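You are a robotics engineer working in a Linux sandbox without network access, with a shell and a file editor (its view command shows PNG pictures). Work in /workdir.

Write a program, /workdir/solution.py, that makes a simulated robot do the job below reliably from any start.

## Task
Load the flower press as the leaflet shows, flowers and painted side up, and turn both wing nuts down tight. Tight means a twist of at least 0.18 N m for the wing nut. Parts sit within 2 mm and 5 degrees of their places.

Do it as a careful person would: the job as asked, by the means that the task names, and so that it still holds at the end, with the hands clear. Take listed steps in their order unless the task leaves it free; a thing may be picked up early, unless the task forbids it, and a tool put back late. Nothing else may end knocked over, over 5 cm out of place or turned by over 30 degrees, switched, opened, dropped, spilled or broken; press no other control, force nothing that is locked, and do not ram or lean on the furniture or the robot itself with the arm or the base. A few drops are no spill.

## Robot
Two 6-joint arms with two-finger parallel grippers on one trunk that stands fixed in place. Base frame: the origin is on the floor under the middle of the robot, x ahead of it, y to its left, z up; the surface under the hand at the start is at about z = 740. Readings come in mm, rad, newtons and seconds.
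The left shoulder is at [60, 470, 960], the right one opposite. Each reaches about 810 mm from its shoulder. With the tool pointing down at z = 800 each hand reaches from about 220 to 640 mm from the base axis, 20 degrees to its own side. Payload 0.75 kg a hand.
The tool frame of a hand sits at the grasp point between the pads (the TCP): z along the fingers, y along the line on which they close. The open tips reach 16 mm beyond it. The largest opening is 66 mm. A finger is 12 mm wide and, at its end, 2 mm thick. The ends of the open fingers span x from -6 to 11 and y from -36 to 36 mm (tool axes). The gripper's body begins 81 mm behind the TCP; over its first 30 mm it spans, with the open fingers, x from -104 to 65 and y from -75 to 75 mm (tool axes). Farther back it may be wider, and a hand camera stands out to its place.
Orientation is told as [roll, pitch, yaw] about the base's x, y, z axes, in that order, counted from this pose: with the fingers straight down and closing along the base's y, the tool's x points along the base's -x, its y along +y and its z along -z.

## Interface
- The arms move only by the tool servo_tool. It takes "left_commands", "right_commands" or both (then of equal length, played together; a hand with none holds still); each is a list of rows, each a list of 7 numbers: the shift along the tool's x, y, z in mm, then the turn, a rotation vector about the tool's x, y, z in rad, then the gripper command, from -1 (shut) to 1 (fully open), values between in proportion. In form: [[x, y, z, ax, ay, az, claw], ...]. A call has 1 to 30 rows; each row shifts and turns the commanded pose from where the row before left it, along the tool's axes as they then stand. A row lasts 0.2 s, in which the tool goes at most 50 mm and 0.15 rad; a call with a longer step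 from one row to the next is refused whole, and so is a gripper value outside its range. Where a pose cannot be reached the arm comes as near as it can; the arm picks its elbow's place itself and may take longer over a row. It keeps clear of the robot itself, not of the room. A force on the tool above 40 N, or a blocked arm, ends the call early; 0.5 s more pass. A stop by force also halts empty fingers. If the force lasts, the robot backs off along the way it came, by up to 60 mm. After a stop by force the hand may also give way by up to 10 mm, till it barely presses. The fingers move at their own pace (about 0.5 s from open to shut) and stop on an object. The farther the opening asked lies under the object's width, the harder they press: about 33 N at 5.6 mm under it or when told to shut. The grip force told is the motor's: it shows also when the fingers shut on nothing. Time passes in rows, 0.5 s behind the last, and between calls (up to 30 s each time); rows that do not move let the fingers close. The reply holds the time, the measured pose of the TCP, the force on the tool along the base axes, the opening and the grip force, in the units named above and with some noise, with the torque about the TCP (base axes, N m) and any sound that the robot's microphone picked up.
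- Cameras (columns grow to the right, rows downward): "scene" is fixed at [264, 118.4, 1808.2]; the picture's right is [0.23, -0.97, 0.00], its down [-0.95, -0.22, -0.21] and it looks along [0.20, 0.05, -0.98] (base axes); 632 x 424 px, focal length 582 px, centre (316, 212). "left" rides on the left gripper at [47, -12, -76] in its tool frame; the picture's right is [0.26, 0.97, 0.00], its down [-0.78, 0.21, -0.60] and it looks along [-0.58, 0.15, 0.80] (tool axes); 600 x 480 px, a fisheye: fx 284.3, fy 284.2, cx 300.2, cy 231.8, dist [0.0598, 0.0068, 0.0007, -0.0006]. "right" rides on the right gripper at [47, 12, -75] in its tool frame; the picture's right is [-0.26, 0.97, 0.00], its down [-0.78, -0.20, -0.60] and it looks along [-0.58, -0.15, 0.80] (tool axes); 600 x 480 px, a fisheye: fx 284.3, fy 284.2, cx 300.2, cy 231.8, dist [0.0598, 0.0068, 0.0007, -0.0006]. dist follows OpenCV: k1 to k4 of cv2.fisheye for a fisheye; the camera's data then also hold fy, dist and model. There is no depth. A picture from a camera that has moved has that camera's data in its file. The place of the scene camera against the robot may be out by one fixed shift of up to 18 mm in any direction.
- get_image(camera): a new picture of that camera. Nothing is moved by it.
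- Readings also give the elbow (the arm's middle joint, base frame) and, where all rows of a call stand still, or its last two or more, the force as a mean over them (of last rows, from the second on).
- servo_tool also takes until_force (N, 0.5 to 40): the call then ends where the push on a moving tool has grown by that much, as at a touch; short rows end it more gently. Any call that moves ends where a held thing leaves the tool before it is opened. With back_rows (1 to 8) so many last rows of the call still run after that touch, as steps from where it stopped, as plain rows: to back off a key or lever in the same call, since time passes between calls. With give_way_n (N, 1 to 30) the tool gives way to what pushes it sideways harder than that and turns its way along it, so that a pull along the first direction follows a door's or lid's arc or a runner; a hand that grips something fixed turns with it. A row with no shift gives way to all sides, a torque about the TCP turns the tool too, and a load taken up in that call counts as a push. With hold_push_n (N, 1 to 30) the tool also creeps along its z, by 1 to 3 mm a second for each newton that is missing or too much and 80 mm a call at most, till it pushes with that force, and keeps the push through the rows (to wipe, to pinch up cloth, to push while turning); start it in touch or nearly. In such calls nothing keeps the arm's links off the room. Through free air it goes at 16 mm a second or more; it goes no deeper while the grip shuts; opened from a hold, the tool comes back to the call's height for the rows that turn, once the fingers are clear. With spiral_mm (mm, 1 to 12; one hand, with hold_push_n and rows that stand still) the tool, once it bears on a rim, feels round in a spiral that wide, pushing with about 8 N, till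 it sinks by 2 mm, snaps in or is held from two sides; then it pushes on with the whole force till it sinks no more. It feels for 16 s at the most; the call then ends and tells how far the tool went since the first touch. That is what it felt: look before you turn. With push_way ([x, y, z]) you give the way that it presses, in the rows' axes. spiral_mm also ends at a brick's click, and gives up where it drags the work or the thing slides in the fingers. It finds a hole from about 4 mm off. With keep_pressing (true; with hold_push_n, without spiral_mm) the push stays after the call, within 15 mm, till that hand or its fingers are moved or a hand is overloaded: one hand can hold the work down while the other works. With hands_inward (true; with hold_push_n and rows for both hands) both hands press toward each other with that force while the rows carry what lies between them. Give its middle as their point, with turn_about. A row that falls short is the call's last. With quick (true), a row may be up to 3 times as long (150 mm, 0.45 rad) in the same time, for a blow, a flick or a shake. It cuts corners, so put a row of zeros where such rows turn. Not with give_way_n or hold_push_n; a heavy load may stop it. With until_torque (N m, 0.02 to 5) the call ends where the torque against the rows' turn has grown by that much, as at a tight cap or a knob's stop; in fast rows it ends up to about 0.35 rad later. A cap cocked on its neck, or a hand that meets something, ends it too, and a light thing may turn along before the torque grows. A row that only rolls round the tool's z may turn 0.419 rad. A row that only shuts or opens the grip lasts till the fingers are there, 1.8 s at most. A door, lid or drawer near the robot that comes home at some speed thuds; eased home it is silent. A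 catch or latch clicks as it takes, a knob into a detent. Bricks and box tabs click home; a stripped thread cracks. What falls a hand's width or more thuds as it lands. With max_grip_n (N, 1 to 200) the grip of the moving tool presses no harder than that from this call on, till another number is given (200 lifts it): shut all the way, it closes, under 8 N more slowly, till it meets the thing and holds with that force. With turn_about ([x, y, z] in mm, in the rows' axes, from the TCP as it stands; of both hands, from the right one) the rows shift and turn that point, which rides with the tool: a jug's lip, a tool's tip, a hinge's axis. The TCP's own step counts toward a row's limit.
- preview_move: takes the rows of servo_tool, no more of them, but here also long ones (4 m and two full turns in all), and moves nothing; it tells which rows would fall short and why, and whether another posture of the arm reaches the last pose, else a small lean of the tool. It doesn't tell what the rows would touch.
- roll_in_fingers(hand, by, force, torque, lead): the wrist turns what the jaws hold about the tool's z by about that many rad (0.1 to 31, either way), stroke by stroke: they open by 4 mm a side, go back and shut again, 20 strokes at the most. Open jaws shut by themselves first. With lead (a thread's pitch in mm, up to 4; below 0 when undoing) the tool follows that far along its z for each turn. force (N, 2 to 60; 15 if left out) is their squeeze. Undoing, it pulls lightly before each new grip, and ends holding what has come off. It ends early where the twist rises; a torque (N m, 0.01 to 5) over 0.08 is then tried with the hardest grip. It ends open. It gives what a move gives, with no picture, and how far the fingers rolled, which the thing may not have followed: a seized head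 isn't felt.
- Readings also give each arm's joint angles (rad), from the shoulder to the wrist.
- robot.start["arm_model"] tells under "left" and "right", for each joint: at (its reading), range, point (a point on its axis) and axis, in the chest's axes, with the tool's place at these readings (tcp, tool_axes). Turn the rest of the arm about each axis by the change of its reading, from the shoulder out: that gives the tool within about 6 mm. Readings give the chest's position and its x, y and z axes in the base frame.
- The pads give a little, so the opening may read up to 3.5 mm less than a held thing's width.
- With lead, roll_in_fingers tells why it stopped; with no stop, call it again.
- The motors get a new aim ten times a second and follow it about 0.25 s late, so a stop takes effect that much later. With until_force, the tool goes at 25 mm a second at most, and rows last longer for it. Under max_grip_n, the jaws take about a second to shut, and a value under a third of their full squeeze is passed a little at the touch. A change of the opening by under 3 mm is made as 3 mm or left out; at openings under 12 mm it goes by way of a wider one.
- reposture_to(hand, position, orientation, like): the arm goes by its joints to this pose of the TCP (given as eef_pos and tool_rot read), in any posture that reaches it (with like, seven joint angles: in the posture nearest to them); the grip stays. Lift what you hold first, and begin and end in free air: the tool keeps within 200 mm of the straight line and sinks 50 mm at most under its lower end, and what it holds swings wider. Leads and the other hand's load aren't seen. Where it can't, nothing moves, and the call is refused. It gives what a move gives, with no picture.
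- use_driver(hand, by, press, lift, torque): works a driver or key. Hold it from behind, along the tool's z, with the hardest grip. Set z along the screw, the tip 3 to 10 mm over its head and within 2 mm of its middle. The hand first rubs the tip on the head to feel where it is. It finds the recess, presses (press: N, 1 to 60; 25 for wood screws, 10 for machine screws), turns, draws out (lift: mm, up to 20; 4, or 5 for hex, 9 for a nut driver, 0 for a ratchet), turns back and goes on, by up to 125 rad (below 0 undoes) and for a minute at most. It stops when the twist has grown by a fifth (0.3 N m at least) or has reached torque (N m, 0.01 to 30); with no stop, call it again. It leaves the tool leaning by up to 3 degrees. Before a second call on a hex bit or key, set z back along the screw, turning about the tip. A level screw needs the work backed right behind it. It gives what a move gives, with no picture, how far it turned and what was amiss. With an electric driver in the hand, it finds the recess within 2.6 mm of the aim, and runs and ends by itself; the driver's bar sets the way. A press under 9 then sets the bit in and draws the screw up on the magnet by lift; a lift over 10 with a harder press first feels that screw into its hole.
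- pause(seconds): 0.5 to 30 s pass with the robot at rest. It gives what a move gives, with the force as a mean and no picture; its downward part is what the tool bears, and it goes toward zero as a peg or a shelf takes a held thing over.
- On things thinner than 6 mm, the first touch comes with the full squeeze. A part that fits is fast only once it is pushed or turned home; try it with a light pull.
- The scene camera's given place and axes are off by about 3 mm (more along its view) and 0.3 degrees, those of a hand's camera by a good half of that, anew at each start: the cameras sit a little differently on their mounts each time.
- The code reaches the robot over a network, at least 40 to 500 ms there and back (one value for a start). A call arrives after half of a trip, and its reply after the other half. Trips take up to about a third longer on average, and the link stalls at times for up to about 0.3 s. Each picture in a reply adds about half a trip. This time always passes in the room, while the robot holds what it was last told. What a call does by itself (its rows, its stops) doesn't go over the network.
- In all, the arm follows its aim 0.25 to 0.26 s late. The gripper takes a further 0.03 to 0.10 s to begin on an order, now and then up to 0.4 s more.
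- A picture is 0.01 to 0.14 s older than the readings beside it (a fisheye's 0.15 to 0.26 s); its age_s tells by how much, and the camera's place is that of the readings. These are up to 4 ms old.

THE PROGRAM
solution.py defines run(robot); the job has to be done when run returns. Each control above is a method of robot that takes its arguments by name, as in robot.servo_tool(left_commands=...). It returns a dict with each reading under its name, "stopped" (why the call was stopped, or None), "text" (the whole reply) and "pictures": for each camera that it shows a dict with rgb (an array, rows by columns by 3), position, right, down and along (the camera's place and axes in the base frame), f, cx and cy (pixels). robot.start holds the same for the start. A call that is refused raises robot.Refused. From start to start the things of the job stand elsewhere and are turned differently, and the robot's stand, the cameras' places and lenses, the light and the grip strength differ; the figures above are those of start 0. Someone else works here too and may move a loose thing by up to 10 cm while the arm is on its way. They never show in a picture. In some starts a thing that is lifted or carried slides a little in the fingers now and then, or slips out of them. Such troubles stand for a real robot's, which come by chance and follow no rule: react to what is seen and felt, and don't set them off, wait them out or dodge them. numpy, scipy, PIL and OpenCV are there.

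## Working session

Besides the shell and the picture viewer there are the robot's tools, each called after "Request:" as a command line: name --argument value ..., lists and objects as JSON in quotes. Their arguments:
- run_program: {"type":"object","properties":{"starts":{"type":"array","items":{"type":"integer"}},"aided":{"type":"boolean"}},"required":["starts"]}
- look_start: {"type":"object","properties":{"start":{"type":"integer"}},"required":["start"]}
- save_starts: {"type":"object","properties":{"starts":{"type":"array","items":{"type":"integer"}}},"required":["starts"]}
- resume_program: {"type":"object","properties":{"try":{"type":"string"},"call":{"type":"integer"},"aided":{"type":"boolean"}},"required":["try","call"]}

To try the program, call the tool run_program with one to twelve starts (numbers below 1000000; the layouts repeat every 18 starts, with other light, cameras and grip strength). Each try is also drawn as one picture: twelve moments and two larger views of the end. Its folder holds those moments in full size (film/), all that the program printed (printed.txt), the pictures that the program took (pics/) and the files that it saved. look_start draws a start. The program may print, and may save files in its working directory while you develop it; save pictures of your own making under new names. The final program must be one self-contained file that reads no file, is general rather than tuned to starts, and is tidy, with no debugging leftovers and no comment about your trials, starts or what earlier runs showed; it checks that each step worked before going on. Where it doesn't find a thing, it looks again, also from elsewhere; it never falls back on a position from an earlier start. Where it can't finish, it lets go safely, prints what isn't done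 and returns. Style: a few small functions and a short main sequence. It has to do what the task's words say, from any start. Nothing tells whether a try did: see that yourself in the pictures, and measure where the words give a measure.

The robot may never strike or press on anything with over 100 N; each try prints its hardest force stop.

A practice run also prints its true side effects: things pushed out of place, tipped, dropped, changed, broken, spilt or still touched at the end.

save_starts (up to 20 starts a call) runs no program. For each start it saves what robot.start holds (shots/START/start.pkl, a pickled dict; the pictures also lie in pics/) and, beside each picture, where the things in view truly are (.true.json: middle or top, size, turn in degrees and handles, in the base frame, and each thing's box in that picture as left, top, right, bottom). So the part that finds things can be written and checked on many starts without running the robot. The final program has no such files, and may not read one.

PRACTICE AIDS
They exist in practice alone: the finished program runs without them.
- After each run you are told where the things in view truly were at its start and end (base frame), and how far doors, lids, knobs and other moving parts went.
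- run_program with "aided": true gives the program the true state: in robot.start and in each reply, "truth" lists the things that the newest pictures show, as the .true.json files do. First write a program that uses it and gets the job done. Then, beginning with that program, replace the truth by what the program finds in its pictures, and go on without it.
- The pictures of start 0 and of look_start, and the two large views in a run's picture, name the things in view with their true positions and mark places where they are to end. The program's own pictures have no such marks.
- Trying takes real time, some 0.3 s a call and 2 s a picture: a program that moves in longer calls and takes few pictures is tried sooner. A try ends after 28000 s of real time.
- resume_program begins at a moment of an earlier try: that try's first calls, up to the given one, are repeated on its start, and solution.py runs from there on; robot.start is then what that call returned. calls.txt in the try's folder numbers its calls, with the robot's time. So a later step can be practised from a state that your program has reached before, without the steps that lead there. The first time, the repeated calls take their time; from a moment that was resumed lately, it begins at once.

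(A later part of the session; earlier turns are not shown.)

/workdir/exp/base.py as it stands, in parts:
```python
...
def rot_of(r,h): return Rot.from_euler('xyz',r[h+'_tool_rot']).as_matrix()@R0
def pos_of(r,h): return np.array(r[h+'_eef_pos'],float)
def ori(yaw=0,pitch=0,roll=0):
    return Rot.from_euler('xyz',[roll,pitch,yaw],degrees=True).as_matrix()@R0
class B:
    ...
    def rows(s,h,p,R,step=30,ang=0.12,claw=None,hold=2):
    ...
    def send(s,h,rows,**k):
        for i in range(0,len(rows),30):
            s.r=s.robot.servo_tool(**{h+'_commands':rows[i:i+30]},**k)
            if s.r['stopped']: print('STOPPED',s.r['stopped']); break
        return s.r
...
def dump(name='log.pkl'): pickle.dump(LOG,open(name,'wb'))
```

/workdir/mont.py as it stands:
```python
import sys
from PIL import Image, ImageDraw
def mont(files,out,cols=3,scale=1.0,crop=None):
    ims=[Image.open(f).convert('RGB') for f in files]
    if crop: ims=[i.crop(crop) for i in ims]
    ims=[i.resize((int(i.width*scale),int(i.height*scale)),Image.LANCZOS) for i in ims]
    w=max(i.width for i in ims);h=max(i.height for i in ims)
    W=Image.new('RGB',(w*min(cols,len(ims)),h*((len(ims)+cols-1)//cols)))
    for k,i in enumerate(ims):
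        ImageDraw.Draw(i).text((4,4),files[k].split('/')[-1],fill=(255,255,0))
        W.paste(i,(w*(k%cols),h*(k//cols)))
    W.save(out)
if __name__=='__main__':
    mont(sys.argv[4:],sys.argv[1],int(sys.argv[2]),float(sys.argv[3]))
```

```bash
cd /workdir && cat > a2.py <<'E'
import pickle,numpy as np
from scipy.spatial.transform import Rotation as Rot
np.set_printoptions(precision=2,suppress=True,linewidth=200)
R0=np.diag([-1.,1,-1])
L=pickle.load(open('runs/003_start7/log.pkl','rb'))
for tag,c,r,pr in L[1:19]:
    pic=r['pictures'][c]
    print(pic['position'],pr[c+'_eef_pos'],np.degrees(Rot.from_matrix(np.c_[pic['right'],pic['down'],pic['along']]).as_euler('xyz')),pr[c+'_tool_rot'],pic['age_s'])
from PIL import Image
W=Image.new('RGB',(9*200,800))
for h in('left','right'):
  A=[]
  for s in range(18):
    d=pickle.load(open(f'shots/{s}/start.pkl','rb'))
    pic=d['pictures'][h];R=Rot.from_euler('xyz',d[h+'_tool_rot']).as_matrix()@R0
    A.append([*(R.T@(pic['position']-d[h+'_eef_pos'])),*np.degrees(Rot.from_matrix(R.T@np.c_[pic['right'],pic['down'],pic['along']]).as_euler('xyz')),pic['f'],pic['cx'],pic['cy'],d[h+'_width']])
    if h=='left':
        im=Image.fromarray(pic['rgb'])
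        W.paste(im.crop((196,140,221,165)).resize((200,200),Image.NEAREST),(200*(s%9),400*(s//9)))
        W.paste(im.crop((378,188,403,213)).resize((200,200),Image.NEAREST),(200*(s%9),400*(s//9)+200))
  A=np.array(A);print(A.mean(0),A.std(0))
W.save('pics/m.png')
E
python3 a2.py
```

```text
[346.7 146.5 942.3] [367.5, 102.3, 867.1] [142.63  -0.35  25.02] [0.009, -0.012, -1.395] 0.238
[346.6 146.6 913.2] [367.0, 102.4, 838.3] [142.61  -0.35  25.01] [0.009, -0.014, -1.395] 0.23
[346.6 146.9 912.8] [366.8, 102.7, 837.9] [142.67  -0.33  24.9 ] [0.008, -0.012, -1.396] 0.246
[347.1 147.8 910.4] [367.2, 103.9, 835.1] [143.    -0.26  24.85] [0.005, -0.007, -1.398] 0.239
[347.2 147.7 910.4] [367.4, 103.9, 835.0] [143.    -0.26  24.87] [0.005, -0.007, -1.396] 0.255
[348.3 147.8 909.3] [368.3, 104.2, 833.9] [143.1   -0.22  24.85] [0.005, -0.005, -1.398] 0.247
[348.5 147.8 909.3] [368.5, 104.1, 834.0] [143.09  -0.22  24.87] [0.005, -0.005, -1.396] 0.24
[348.5 147.8 909.3] [368.6, 104.2, 833.9] [143.1   -0.21  24.87] [0.005, -0.005, -1.396] 0.232
[348.3 147.9 909. ] [368.4, 104.4, 833.7] [143.14  -0.2   24.87] [0.003, -0.005, -1.396] 0.225
[346.9 148.3 907.8] [366.7, 105.0, 832.4] [143.34  -0.13  24.8 ] [0.002, -0.002, -1.398] 0.231
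[345.8 150.  905.9] [365.3, 106.9, 829.8] [143.62  -0.05  24.79] [0.0, 0.003, -1.398] 0.257
[344.8 150.9 904. ] [364.0, 108.4, 827.9] [143.82  -0.01  24.81] [-0.002, 0.005, -1.398] 0.24
[344.8 151.  904. ] [363.9, 108.5, 827.9] [143.84  -0.    24.81] [-0.002, 0.005, -1.398] 0.255
[344.9 150.8 904.2] [364.0, 108.3, 828.1] [143.8   -0.01  24.81] [-0.002, 0.005, -1.398] 0.248
[344.9 151.  904.7] [363.9, 108.2, 828.8] [143.88   0.02  24.78] [-0.003, 0.007, -1.398] 0.231
[344.6 151.  905.4] [363.7, 108.4, 829.2] [144.09   0.08  24.79] [-0.005, 0.01, -1.398] 0.236
[344.7 150.7 905.7] [363.9, 108.1, 829.5] [144.04   0.06  24.79] [-0.003, 0.009, -1.398] 0.229
[344.9 150.3 905.9] [364.4, 108.0, 829.9] [143.93   0.05  24.79] [-0.004, 0.007, -1.398] 0.245
[ 47.04 -12.64 -75.73 -36.65   0.    75.14 284.3  300.2  231.8   65.96] [0.69 0.99 0.21 0.07 0.05 0.06 0.   0.   0.   0.05]
[ 47.19  12.44 -75.79 -36.64   0.01 104.8  284.3  300.2  231.8   65.96] [0.44 0.39 0.19 0.05 0.04 0.06 0.   0.   0.   0.05]
```

View /workdir/pics/m.png

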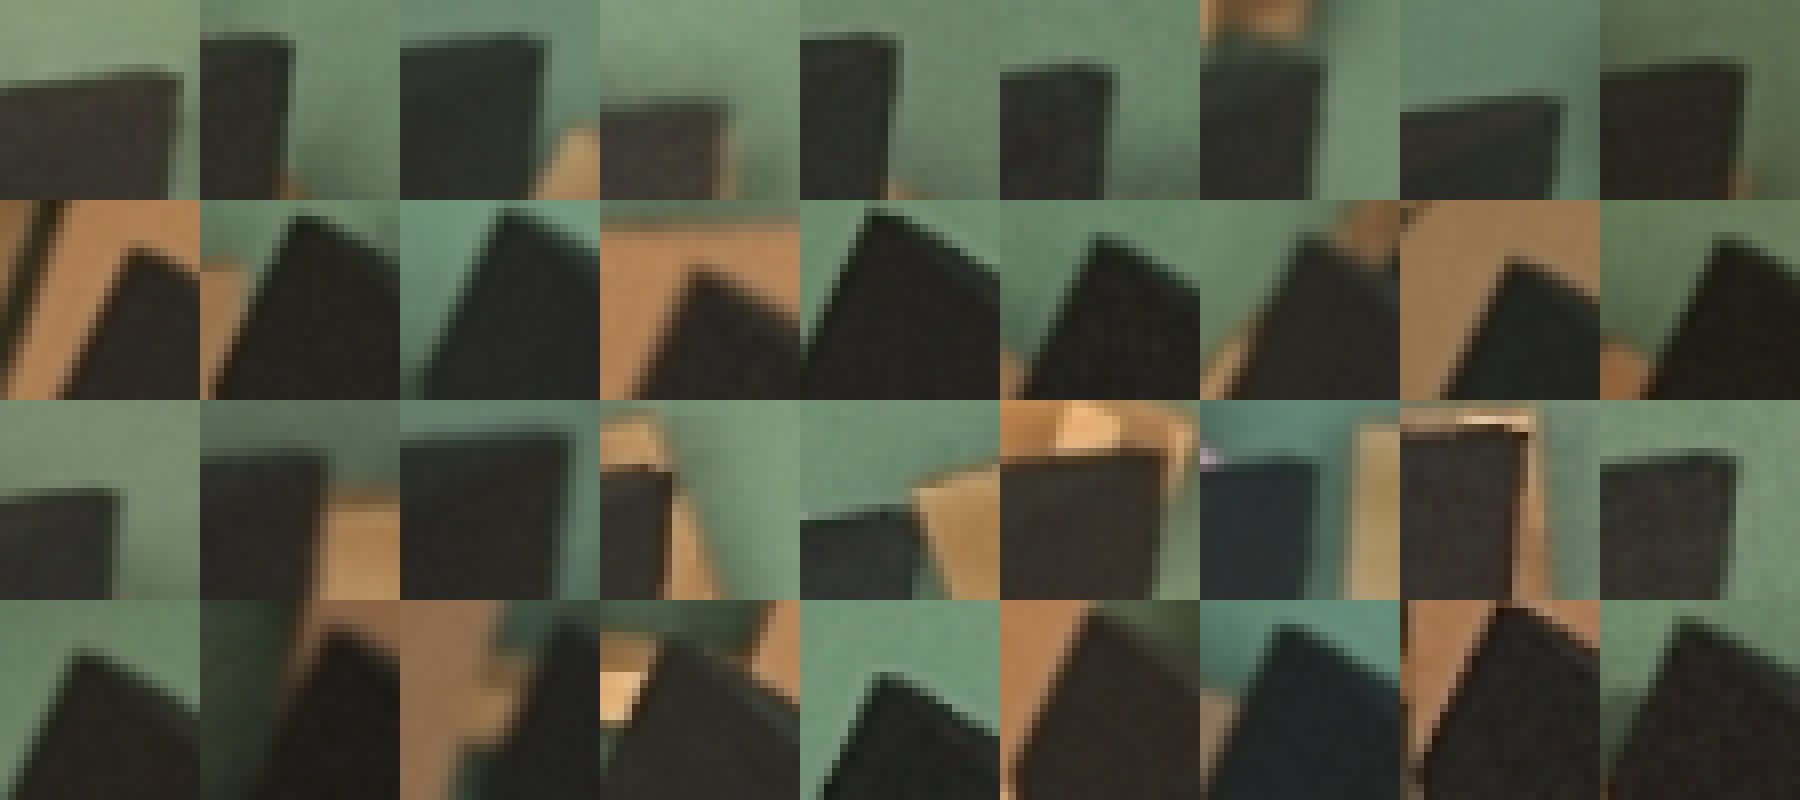

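```bash
cd /workdir
cat > vis0.py <<'E'
import numpy as np, cv2
from scipy.spatial.transform import Rotation as Rot
from scipy.ndimage import map_coordinates
def T(R=np.eye(3),p=(0,0,0)):
    M=np.eye(4);M[:3,:3]=R;M[:3,3]=p;return M
def twist(v): return T(Rot.from_rotvec(v[3:]).as_matrix(),v[:3])
def untwist(M): return np.r_[M[:3,3],Rot.from_matrix(M[:3,:3]).as_rotvec()]
def app(M,P): return np.asarray(P)@M[:3,:3].T+M[:3,3]
inv=np.linalg.inv
def flat(x,y,z,yaw): return T(Rot.from_euler('z',yaw,degrees=True).as_matrix(),(x,y,z))
def campose(pic): return T(Rot.from_matrix(np.c_[pic['right'],pic['down'],pic['along']]).as_matrix(),pic['position'])
def proj(pic,P):
    P=np.asarray(P,float)
    if 'dist' not in pic: return P[...,:2]/P[...,2:]*pic['f']+[pic['cx'],pic['cy']]
    r=np.hypot(P[...,0],P[...,1])+1e-9;t=np.arctan2(r,P[...,2]);k=pic['dist'];t2=t*t
    d=t*(1+t2*(k[0]+t2*(k[1]+t2*(k[2]+t2*k[3]))))
    return P[...,:2]*(d/r)[...,None]*[pic['f'],pic['fy']]+[pic['cx'],pic['cy']]
def rays(pic,uv):
    uv=np.asarray(uv,float)
    if 'dist' not in pic:
        v=np.concatenate([(uv-[pic['cx'],pic['cy']])/pic['f'],np.ones(uv.shape[:-1]+(1,))],-1);return v/np.linalg.norm(v,axis=-1,keepdims=True)
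    m=(uv-[pic['cx'],pic['cy']])/[pic['f'],pic['fy']];d=np.linalg.norm(m,axis=-1)+1e-9;k=pic['dist'];t=d.copy()
    for _ in range(8): t2=t*t;t=d/(1+t2*(k[0]+t2*(k[1]+t2*(k[2]+t2*k[3]))))
    return np.concatenate([m/d[...,None]*np.sin(t)[...,None],np.cos(t)[...,None]],-1)
def ortho(pic,C,M,half,res):
    xs=np.arange(-half[0],half[0]+1e-6,res);ys=np.arange(-half[1],half[1]+1e-6,res)
    G=np.stack([*np.meshgrid(xs,-ys),np.zeros((len(ys),len(xs)))],-1)
    uv=proj(pic,app(inv(C)@M,G)).astype(np.float32)
    return cv2.remap(pic['rgb'],uv[...,0],uv[...,1],cv2.INTER_CUBIC)
def plate_edges(eye,L=85,W=27,t=4,hole=(70,4),bolt=None,step=2.5):
    P=[];D=[];K=[]
    for ax,sg,half,other in((0,1,L,W),(0,-1,L,W),(1,1,W,L),(1,-1,W,L)):
        s=np.arange(-other+2,other-1.9,step)
        p=np.zeros((len(s),3));p[:,ax]=sg*half;p[:,1-ax]=s
        if sg*eye[ax]>half: p[:,2]=-t
        d=np.zeros_like(p);d[:,ax]=sg
        P.append(p);D.append(d);K+=[ax]*len(s)
    if hole:
        a=np.arange(0,2*np.pi,np.pi/10);d=np.c_[np.cos(a),np.sin(a),0*a]
        for sg in(1,-1): P.append(d*hole[1]+[sg*hole[0],0,0]);D.append(d);K+=[2]*len(a)
    if bolt:
        for sg in(1,-1):
            v=eye[:2]-[sg*bolt[0],0];v/=np.linalg.norm(v);z=np.arange(3,49,2.)
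            for s2 in(1,-1):
                d=np.tile([-v[1]*s2,v[0]*s2,0],(len(z),1));P.append(d*bolt[1]+np.c_[0*z+sg*bolt[0],0*z,z]);D.append(d);K+=[3]*len(z)
    P=np.vstack(P);D=np.vstack(D);K=np.array(K)
    Tn=np.cross([0,0,1],D);Tn[K==3]=[0,0,1]
    return P,Tn,K
def feat(rgb):
    f=cv2.GaussianBlur(rgb.astype(np.float32),(0,0),0.6)
    return np.dstack([(f[...,0]-f[...,1])*1.5,(f[...,0]+f[...,1])/2-f[...,2],f.mean(2)*0.6])
def measure(pic,F,M,P,Tn,R,ok=None):
    uv=proj(pic,app(M,P));t=proj(pic,app(M,P+Tn*0.1))-uv;t/=np.linalg.norm(t,axis=1,keepdims=True)+1e-12;n=np.c_[-t[:,1],t[:,0]]
    s=np.arange(-R-1,R+1.01,0.5)
    prof=0
    for o in(-1,0,1):
        g=(uv[:,None]+n[:,None]*s[None,:,None]+o*t[:,None]).astype(np.float32)
        prof=prof+cv2.remap(F,g[...,0],g[...,1],cv2.INTER_LINEAR)/3
    G=np.linalg.norm(prof[:,2:]-prof[:,:-2],axis=2);s=s[1:-1]
    i=np.argmax(G[:,1:-1]*np.exp(-0.5*(s[1:-1]/R)**2),1)+1;r=np.arange(len(P))
    a,b,c=G[r,i-1],G[r,i],G[r,i+1]
    off=s[i]+0.5*np.clip(0.5*(a-c)/np.minimum(a-2*b+c,-1e-6),-1,1)
    h,w=F.shape[:2]
    good=(b>4)&(uv[:,0]>R+2)&(uv[:,0]<w-R-3)&(uv[:,1]>R+2)&(uv[:,1]<h-R-3)
    if ok is not None: good&=ok[np.clip(uv[:,1].astype(int),0,h-1),np.clip(uv[:,0].astype(int),0,w-1)]
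    return uv+n*off[:,None],n,good
def fit(pic,M,model,radii=(16,12,8,5,3,2,2),ok=None):
    F=feat(pic['rgb'])
    for R in radii:
        P,Tn,K=model(inv(M)[:3,3])
        q,n,good=measure(pic,F,M,P,Tn,R,ok);q,n,P,K=q[good],n[good],P[good],K[good]
        res=lambda M:((proj(pic,app(M,P))-q)*n).sum(1)
        for it in range(4):
            r=res(M);J=np.stack([(res(M@twist(e*1e-4))-r)/1e-4 for e in np.eye(6)],1)
            w=1/(1+(r/(R*0.15))**2)
            H=J.T@(J*w[:,None])+np.diag([1e-3]*3+[10]*3)
            M=M@twist(-np.linalg.solve(H,J.T@(w*r)))
    return M,res(M),K,q,H
def fingers_ok(pic):
    dark=(pic['rgb'].max(2)<75)&(np.ptp(pic['rgb'].astype(int),axis=2)<18)
    dark=cv2.morphologyEx(dark.astype(np.uint8),cv2.MORPH_OPEN,np.ones((9,9),np.uint8))
    return cv2.dilate(dark,np.ones((13,13),np.uint8))==0
def draw(pic,pts,sc=2,col=(255,0,0),im=None):
    if im is None: im=cv2.resize(pic['rgb'],None,fx=sc,fy=sc,interpolation=cv2.INTER_CUBIC)
    for u in pts:
        if np.all(np.abs(u)<5000): cv2.circle(im,tuple(np.round(((u+0.5)*sc-0.5)*16).astype(int)),14,col,-1,cv2.LINE_AA,4)
    return im
def save(im,f='pics/m.png'): cv2.imwrite(f,im[...,::-1])
E
cat > a3.py <<'E'
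import pickle
from vis0 import *
np.set_printoptions(precision=2,suppress=True,linewidth=200)
L=pickle.load(open('runs/003_start7/log.pkl','rb'))
ims=[]
for tag,c,r,pr in L:
    pic=r['pictures'][c]
    if tag=='pad': W=flat(504,311,758,-14);mod=lambda e:plate_edges(e)
    elif tag in('a','base','small'): W=flat(364,105,752,100);mod=lambda e:plate_edges(e,t=12,hole=None,bolt=(70,3))
    else: continue
    C=campose(pic);M0=inv(C)@W
    M,res,K,q,H=fit(pic,M0,mod,radii=(25,20,16,12,8,5,3,2,2),ok=fingers_ok(pic))
    Ct=W@inv(M)
    print(tag,C[:3,3],'true-read',Ct[:3,3]-C[:3,3],np.degrees(Rot.from_matrix(Ct[:3,:3]@C[:3,:3].T).as_rotvec()),[np.round(np.median(np.abs(res[K==k])),2) for k in set(K)])
    if tag!='small':
        im=draw(pic,proj(pic,app(M0,mod(inv(M0)[:3,3])[0])),1,(0,0,255));ims.append(draw(pic,proj(pic,app(M,mod(inv(M)[:3,3])[0])),1,im=im))
    if tag=='pad': o=ortho(pic,C,C@M,(90,30),0.1)
save(np.vstack([np.hstack(ims[:3]),np.hstack(ims[3:]+[ims[0]*0]),o[:,:1800]]))
E
python3 a3.py
```

```text
a [317.2  93.6 977.8] true-read [-8.15 -1.23  0.06] [-2.44 -1.91  4.43] [np.float64(0.4), np.float64(0.22), np.float64(0.87)]
base [346.7 146.5 942.3] true-read [-9.03 -2.47 -1.15] [-1.37 -1.27  4.67] [np.float64(0.05), np.float64(0.04), np.float64(0.5)]
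base [346.6 146.6 913.2] true-read [-9.08 -1.65 -1.12] [-1.5  -1.25  4.66] [np.float64(0.04), np.float64(0.04), np.float64(0.23)]
small [346.6 146.9 912.8] true-read [-9.11 -1.9  -1.07] [-1.44 -1.26  4.66] [np.float64(0.04), np.float64(0.04), np.float64(0.18)]
small [347.1 147.8 910.4] true-read [-9.02 -2.04 -1.25] [-1.4  -1.24  4.69] [np.float64(0.05), np.float64(0.04), np.float64(0.23)]
small [347.2 147.7 910.4] true-read [-8.97 -2.2  -1.32] [-1.34 -1.23  4.69] [np.float64(0.04), np.float64(0.04), np.float64(0.19)]
small [348.3 147.8 909.3] true-read [-9.12 -1.84 -1.27] [-1.34 -1.23  4.68] [np.float64(0.06), np.float64(0.05), np.float64(0.15)]
small [348.5 147.8 909.3] true-read [-9.17 -1.71 -1.16] [-1.39 -1.25  4.67] [np.float64(0.06), np.float64(0.05), np.float64(0.14)]
small [348.5 147.8 909.3] true-read [-9.19 -1.53 -1.22] [-1.43 -1.27  4.66] [np.float64(0.05), np.float64(0.04), np.float64(0.15)]
small [348.3 147.9 909. ] true-read [-9.01 -1.74 -1.08] [-1.39 -1.25  4.67] [np.float64(0.06), np.float64(0.04), np.float64(0.23)]
small [346.9 148.3 907.8] true-read [-8.87 -1.85 -1.1 ] [-1.35 -1.23  4.67] [np.float64(0.06), np.float64(0.06), np.float64(0.12)]
small [345.8 150.  905.9] true-read [-9.1  -2.41 -1.3 ] [-1.27 -1.28  4.69] [np.float64(0.07), np.float64(0.05), np.float64(0.16)]
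small [344.8 150.9 904. ] true-read [-9.17 -2.08 -1.28] [-1.25 -1.3   4.69] [np.float64(0.08), np.float64(0.06), np.float64(0.13)]
small [344.8 151.  904. ] true-read [-9.26 -2.14 -1.33] [-1.25 -1.32  4.7 ] [np.float64(0.06), np.float64(0.05), np.float64(0.13)]
small [344.9 150.8 904.2] true-read [-9.25 -1.98 -1.39] [-1.25 -1.29  4.68] [np.float64(0.06), np.float64(0.06), np.float64(0.15)]
small [344.9 151.  904.7] true-read [-9.23 -2.36 -1.23] [-1.22 -1.3   4.72] [np.float64(0.08), np.float64(0.04), np.float64(0.11)]
small [344.6 151.  905.4] true-read [-8.91 -2.23 -1.14] [-1.26 -1.28  4.7 ] [np.float64(0.07), np.float64(0.05), np.float64(0.11)]
small [344.7 150.7 905.7] true-read [-8.87 -2.23 -1.13] [-1.27 -1.3   4.7 ] [np.float64(0.07), np.float64(0.05), np.float64(0.1)]
small [344.9 150.3 905.9] true-read [-8.92 -2.21 -1.13] [-1.21 -1.3   4.69] [np.float64(0.07), np.float64(0.05), np.float64(0.09)]
pad [457.7 306.3 915.7] true-read [-34.52  18.49 -24.  ] [ -6.6  -11.54   0.99] [np.float64(0.04), np.float64(0.19), np.float64(2.01)]
pad [457.2 306.5 884.1] true-read [-25.52  12.93 -17.62] [-5.39 -9.35  0.92] [np.float64(0.04), np.float64(0.11), np.float64(1.95)]
```

View /workdir/pics/m.png

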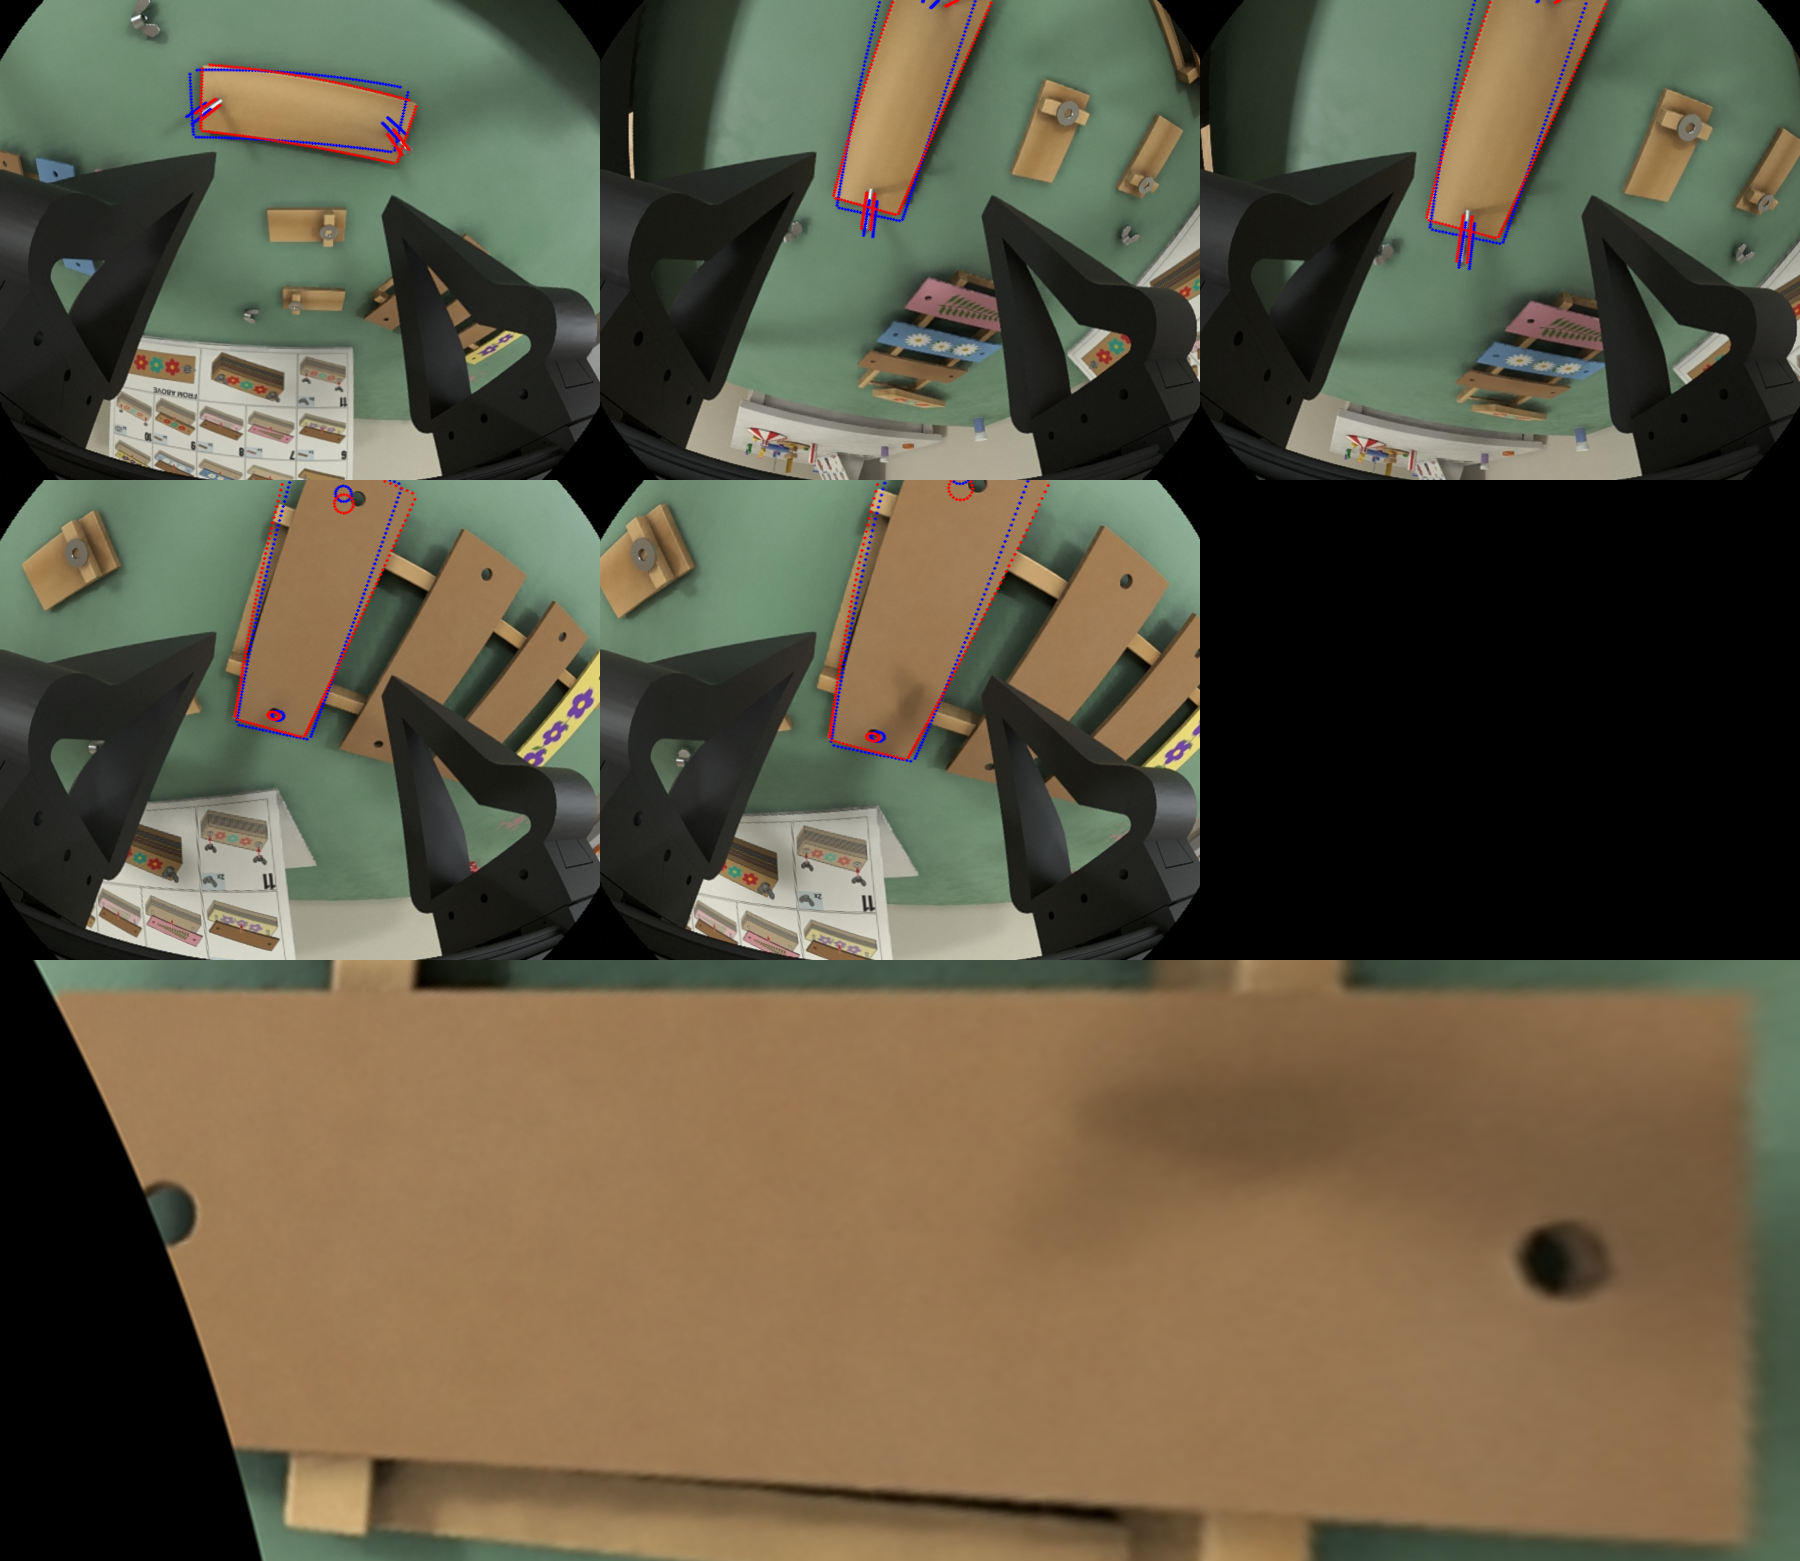

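```bash
cd /workdir && cat > a3.py <<'E'
import pickle
from vis0 import *
from scipy.optimize import minimize
np.set_printoptions(precision=2,suppress=True,linewidth=200)
L=pickle.load(open('runs/003_start7/log.pkl','rb'))
ims=[]
for tag,c,r,pr in L:
    pic=r['pictures'][c]
    if tag=='pad': W=flat(504,311,758,-14);mod=lambda e:plate_edges(e,hole=None)
    elif tag in('a',): W=flat(364,105,752,100);mod=lambda e:plate_edges(e,t=12,hole=None)
    else: continue
    C=campose(pic);C[:3,:3]=Rot.from_rotvec(np.radians([-1,-1.3,4.6])).as_matrix()@C[:3,:3];C[:3,3]+=[-8,-5,-1];M0=inv(C)@W
    M,res,K,q,H=fit(pic,M0,mod,radii=(8,5,3,2,2),ok=fingers_ok(pic))
    C=campose(pic);Ct=W@inv(M)
    print(tag,C[:3,3],'true-read',Ct[:3,3]-C[:3,3],np.degrees(Rot.from_matrix(Ct[:3,:3]@C[:3,:3].T).as_rotvec()),[np.round(np.median(np.abs(res[K==k])),2) for k in set(K)])
    row=[]
    for sg in(-1,1):
        o=ortho(pic,C,C@M@T(p=(sg*70,0,0)),(20,10),0.05)
        for rr in (3,4): cv2.circle(o,(400,200),rr*20,(255,0,0),1)
        row.append(o)
    ims.append(np.hstack(row))
save(np.vstack(ims))
E
python3 a3.py
```

```text
a [317.2  93.6 977.8] true-read [-26.63  -9.63  -5.35] [-0.73 -6.57  4.5 ] [np.float64(0.53), np.float64(0.06)]
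pad [457.7 306.3 915.7] true-read [-3.56 -5.67  0.14] [-0.13 -1.31  4.18] [np.float64(0.02), np.float64(0.09)]
pad [457.2 306.5 884.1] true-read [-3.99 -5.5   0.01] [-0.22 -1.35  4.18] [np.float64(0.05), np.float64(0.08)]
```

View /workdir/pics/m.png

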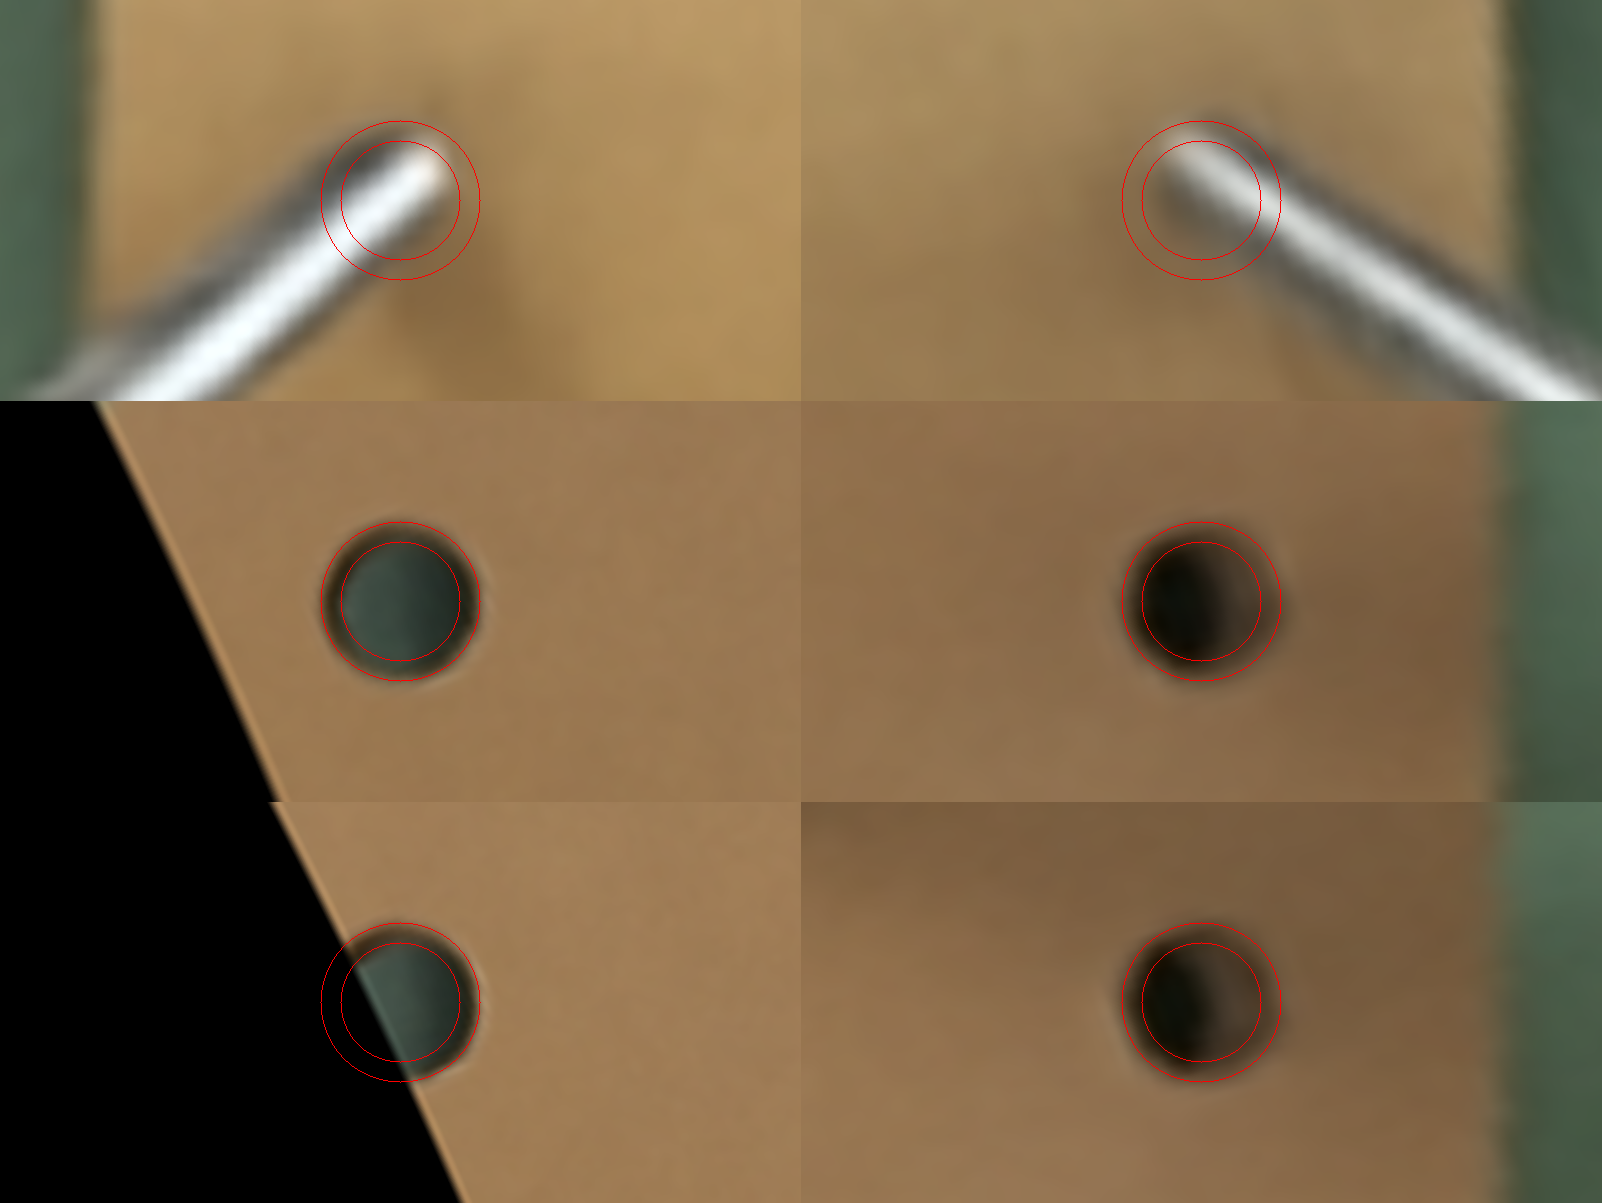

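```bash
cd /workdir
cat > exp/kin.py <<'E'
import numpy as np
from scipy.spatial.transform import Rotation as Rot
SH={'left':np.array([60,470,960.]),'right':np.array([60,-470,960.])}
SG={'left':np.array([-1,1,1,-1,1,-1.]),'right':np.ones(6)}
def Rz(a): c,s=np.cos(a),np.sin(a); return np.array([[c,-s,0],[s,c,0],[0,0,1]])
def Ry(a): c,s=np.cos(a),np.sin(a); return np.array([[c,0,s],[0,1,0],[-s,0,c]])
def frames(h,a):
    R1=Rz(a[0]);R2=R1@Ry(a[1]);R3=R2@Ry(a[2]);R4=R3@Rz(a[3]);R5=R4@Ry(a[4]);R6=R5@Rz(a[5])
    e=SH[h]+R2@[59.4,0,300];w=e+R3[:,2]*300;p=w+R6[:,2]*199.75
    return p,R6,np.array([SH[h],SH[h],e,w,w,w]),np.array([R1[:,2],R2[:,1],R3[:,1],R4[:,2],R5[:,1],R6[:,2]])
def fk(h,a): return frames(h,a)[:2]
def jac(h,a):
    p,R,O,A=frames(h,a); return np.vstack([np.cross(A,p-O).T,A.T])
def ik(h,p,R,near=None):
    w=p-R[:,2]*199.75-SH[h];a1=np.arctan2(w[1],w[0]);r=np.hypot(w[0],w[1]);d=np.hypot(r,w[2])
    L1=np.hypot(59.4,300);b=np.arctan2(59.4,300)
    c=(d*d-L1*L1-300**2)/(2*L1*300)
    if c>1: return None
    e=np.arccos(c);a2=np.arctan2(r,w[2])-np.arctan2(300*np.sin(e),L1+300*np.cos(e))-b;a3=e+b
    M=(Rz(a1)@Ry(a2+a3)).T@R
    a=np.array([a1,a2,a3,np.arctan2(M[1,2],M[0,2]),np.arccos(np.clip(M[2,2],-1,1)),np.arctan2(M[2,1],-M[2,0])])
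    return a
def joints(r,h): return np.delete(np.array(r[h+'_joint angles']),2)*SG[h]
E
cat > exp/e2.py <<'E'
def run(robot):
    b=B(robot); h='left'; D=[]
    def go(a,tag,hold=0,**k):
        p,R=fk(h,a); b.send(h,b.rows(h,p,R,hold=hold,**k)); D.append((tag,h,a.copy(),b.r))
    def wait(a,tag,s):
        b.r=robot.pause(seconds=s); D.append((tag,h,a.copy(),b.r))
    a0=ik(h,np.array([364,105,870.]),ori(0))
    go(a0,'start')
    for i in range(4): wait(a0,'wait',1.5)
    for j,big,small in((0,.06,.002),(1,.06,.004),(2,.08,.006),(3,.15,.008),(4,.15,.006),(5,.15,.008)):
        e=np.eye(6)[j]
        for sg in(1,-1):
            a=a0-sg*big*e; go(a,f'j{j} away')
            a=a0.copy(); go(a,f'j{j} come {sg}')
            for i in range(2): wait(a,'wait',1.5)
            for i in range(12):
                a=a-sg*small*e; go(a,f'j{j} back')
    pickle.dump(D,open('fr.pkl','wb'))
E
cat exp/base.py exp/kin.py exp/e2.py > solution.py
```

```text
(no output)
```

Request:
run_program --starts '[7]'

```text
start 7: the program ran to its end; ended at 196 s after 197 calls; force stops 0; side effects: none; picture: runs/004_start7/film.png
truly, at the start (base frame, mm): press base middle [364.0, 105.0, 771.0], turned 100.0 degrees; cardboard pad middle [504.0, 311.0, 756.0], turned -14.0 degrees; daisy blotter middle [560.0, -131.0, 755.0], turned 3.0 degrees; cardboard pad middle [567.0, -216.0, 756.0], turned 2.0 degrees; violet blotter middle [573.0, 556.0, 755.0], turned -14.0 degrees; cardboard pad middle [527.0, 393.0, 756.0], turned -15.0 degrees; fern blotter middle [553.0, -46.0, 755.0], turned 4.0 degrees; cardboard pad middle [550.0, 474.0, 756.0], turned -17.0 degrees; painted board middle [639.0, -344.0, 758.0], turned 157.0 degrees; washer middle [586.0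, 172.0, 755.0], turned -73.0 degrees; washer middle [465.0, 165.0, 755.0], turned -70.0 degrees; wing nut middle [640.0, 124.0, 747.0], turned -178.0 degrees; wing nut middle [325.0, -41.0, 747.0], turned -149.0 degrees; washer rest middle [473.0, 144.0, 747.0], turned -70.0 degrees; washer rest middle [580.0, 193.0, 747.0], turned -73.0 degrees; drying rest middle [538.0, 433.0, 747.0], turned -106.0 degrees
truly, at the end (base frame, mm): press base middle [364.0, 105.0, 771.0], turned 100.0 degrees; cardboard pad middle [504.0, 311.0, 756.0], turned -14.0 degrees; daisy blotter middle [560.0, -131.0, 755.0], turned 3.0 degrees; cardboard pad middle [567.0, -216.0, 756.0], turned 2.0 degrees; violet blotter middle [573.0, 556.0, 755.0], turned -14.0 degrees; cardboard pad middle [527.0, 393.0, 756.0], turned -15.0 degrees; fern blotter middle [553.0, -46.0, 755.0], turned 4.0 degrees; cardboard pad middle [550.0, 474.0, 756.0], turned -17.0 degrees; painted board middle [639.0, -344.0, 758.0], turned 157.0 degrees; washer middle [586.0, 172.0, 755.0], turned -73.0 degrees; washer middle [465.0, 165.0, 755.0], turned -70.0 degrees; wing nut middle [640.0, 124.0, 747.0], turned -178.0 degrees; wing nut middle [325.0, -41.0, 747.0], turned -149.0 degrees; washer rest middle [473.0, 144.0, 747.0], turned -70.0 degrees; washer rest middle [580.0, 193.0, 747.0], turned -73.0 degrees; drying rest middle [563.0, -173.0, 747.0], turned -85.0 degrees
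```

```bash
cd /workdir && cat > a4.py <<'E'
import pickle,sys
sys.path.insert(0,'exp')
from kin import *
from base import *
np.set_printoptions(precision=1,suppress=True,linewidth=200)
D=pickle.load(open('runs/004_start7/fr.pkl','rb'))
a0=D[0][2]
prev=None
for tag,h,a,r in D:
    q=ik(h,pos_of(r,h),rot_of(r,h))
    tau=jac(h,q).T@np.r_[np.array(r[h+'_contact_force'])*1e-3,r[h+'_torque']]
    if tag[0]=='j': j=int(tag[1])
    if tag in('start',) or prev is None and tag=='wait': print(tag,(q-a)*1e3,tau*10);continue
    if 'away' in tag: print(); print(tag,end=' ')
    print(f"{(a-a0)[j]*1e3:.0f}:{(q-a0)[j]*1e3:.1f}({tau[j]:.2f})",end=' ');prev=1
E
python3 a4.py
```

```text
start [  4.5 -14.9   0.6   1.    4.4   2.1] [  3.1 -22.  -16.    1.   -0.3   0.3]
wait [  3.5 -13.    0.2   1.9   0.8   0.7] [  4.  -21.3 -16.5   1.7  -1.3   0.2]
wait [  3.5 -13.6   3.9   1.9  -2.2   0.8] [  4.2 -11.3  -7.6   1.3   1.    0.2]
wait [  3.5 -12.5   3.8   1.   -1.1   1.2] [  4.9 -15.1  -6.3   1.7   3.1   0.2]
wait [  2.7 -13.2   5.7   1.   -2.4   0.4] [ 3.7 -9.5 -0.7  1.1  4.9  0.4]

j0 away -60:-56.3(0.46) 0:-6.2(-0.23) 0:-3.2(0.13) 0:-3.4(-0.04) -2:-3.1(-0.01) -4:-3.3(0.54) -6:-3.4(0.29) -8:-3.9(-0.05) -10:-5.2(0.16) -12:-6.8(0.42) -14:-9.2(0.18) -16:-11.1(0.42) -18:-13.6(0.19) -20:-15.1(0.18) -22:-16.7(0.54) -24:-19.3(0.29) 
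j0 away 60:55.7(0.19) 0:4.5(-0.14) 0:2.9(0.52) 0:2.6(0.59) 2:2.5(0.15) 4:2.5(0.16) 6:3.9(-0.17) 8:5.4(-0.62) 10:9.3(-0.17) 12:11.2(-0.42) 14:13.0(-0.08) 16:14.5(-0.18) 18:16.8(-0.19) 20:17.9(-0.06) 22:20.1(0.10) 24:21.5(-0.50) 
j1 away -60:-37.2(-0.51) 0:-19.1(-1.67) 0:-18.4(-1.63) 0:-17.8(-1.39) -4:-15.3(1.44) -8:-15.0(0.67) -12:-15.3(0.77) -16:-14.9(1.17) -20:-14.5(1.36) -24:-14.0(0.66) -28:-14.7(2.94) -32:-14.1(0.80) -36:-15.3(1.82) -40:-15.2(1.92) -44:-15.9(0.51) -48:-16.2(2.71) 
j1 away 60:54.1(1.20) 0:36.0(3.32) 0:34.4(3.24) 0:33.4(2.48) 4:34.2(0.23) 8:33.0(-0.27) 12:32.6(-0.48) 16:32.2(-0.03) 20:32.3(-1.21) 24:31.5(-0.37) 28:31.0(0.88) 32:31.7(-0.66) 36:32.5(-1.74) 40:31.8(-2.19) 44:32.4(-1.66) 48:41.3(1.07) 
j2 away -80:-71.0(2.66) 0:-12.6(-4.94) 0:-7.4(-4.53) 0:-6.8(-3.63) -6:-6.9(2.42) -12:-8.6(2.90) -18:-19.4(2.82) -24:-25.4(-0.34) -30:-30.2(3.26) -36:-37.1(2.37) -42:-41.5(1.67) -48:-46.2(3.56) -54:-50.7(0.33) -60:-59.7(3.46) -66:-67.9(2.82) -72:-72.8(-0.07) 
j2 away 80:77.2(-4.84) 0:8.9(2.00) 0:7.6(0.55) 0:6.4(0.20) 6:7.8(-4.53) 12:8.9(-4.95) 18:10.4(-2.44) 24:16.6(-4.45) 30:18.4(-2.94) 36:21.3(-4.26) 42:25.1(-4.67) 48:33.6(-4.42) 54:40.1(-4.38) 60:47.2(-3.03) 66:54.9(-4.18) 72:58.2(-4.67) 
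j3 away -150:-140.1(0.30) 0:-6.4(0.03) 0:-1.7(-0.13) 0:-1.4(-0.03) -8:-1.4(0.10) -16:-8.6(0.14) -24:-16.4(0.16) -32:-25.8(0.16) -40:-32.8(0.28) -48:-37.4(0.08) -56:-50.6(-0.12) -64:-59.2(0.23) -72:-63.1(0.12) -80:-73.1(0.11) -88:-81.0(0.13) -96:-87.9(0.05) 
j3 away 150:141.1(-0.00) 0:11.2(0.10) 0:5.2(0.04) 0:6.0(0.11) 8:10.2(-0.13) 16:17.1(-0.13) 24:26.2(0.04) 32:27.0(-0.21) 40:39.0(0.06) 48:45.0(-0.10) 56:53.3(0.05) 64:62.9(-0.08) 72:69.1(-0.12) 80:74.6(-0.06) 88:86.0(0.02) 96:92.3(0.03) 
j4 away -150:-150.8(-1.84) 0:-9.0(-2.69) 0:-7.6(-2.14) 0:-6.7(-1.88) -6:-6.3(-0.14) -12:-5.6(0.65) -18:-10.1(0.91) -24:-19.3(-0.41) -30:-18.7(0.85) -36:-27.5(-0.36) -42:-36.9(-0.45) -48:-36.0(2.17) -54:-45.0(1.13) -60:-57.4(-0.53) -66:-56.6(1.86) -72:-58.8(2.00) 
j4 away 150:152.9(2.11) 0:18.9(1.63) 0:16.4(1.39) 0:15.5(1.09) 6:12.3(-0.95) 12:12.9(-2.09) 18:26.9(-0.79) 24:24.8(-2.09) 30:34.9(-0.18) 36:37.2(-1.88) 42:38.3(-1.84) 48:53.9(-0.38) 54:53.5(-0.86) 60:58.9(-1.03) 66:62.4(-1.84) 72:76.7(1.07) 
j5 away -150:-144.7(0.02) 0:-9.7(-0.04) 0:-6.9(-0.01) 0:-5.7(-0.03) -8:-5.7(-0.02) -16:-13.7(0.01) -24:-20.7(0.04) -32:-30.9(0.04) -40:-34.6(0.07) -48:-51.9(0.02) -56:-56.9(0.03) -64:-62.9(0.03) -72:-68.5(0.02) -80:-75.5(0.08) -88:-86.4(0.04) -96:-94.3(-0.00) 
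j5 away 150:139.3(-0.03) 0:0.2(0.04) 0:1.3(0.04) 0:1.1(0.03) 8:1.1(0.02) 16:6.1(-0.04) 24:15.7(-0.00) 32:25.6(0.01) 40:32.8(-0.03) 48:37.1(-0.02) 56:46.6(-0.06) 64:55.6(0.00) 72:62.6(-0.01) 80:70.5(-0.03) 88:81.4(-0.03) 96:89.4(-0.04) 
```

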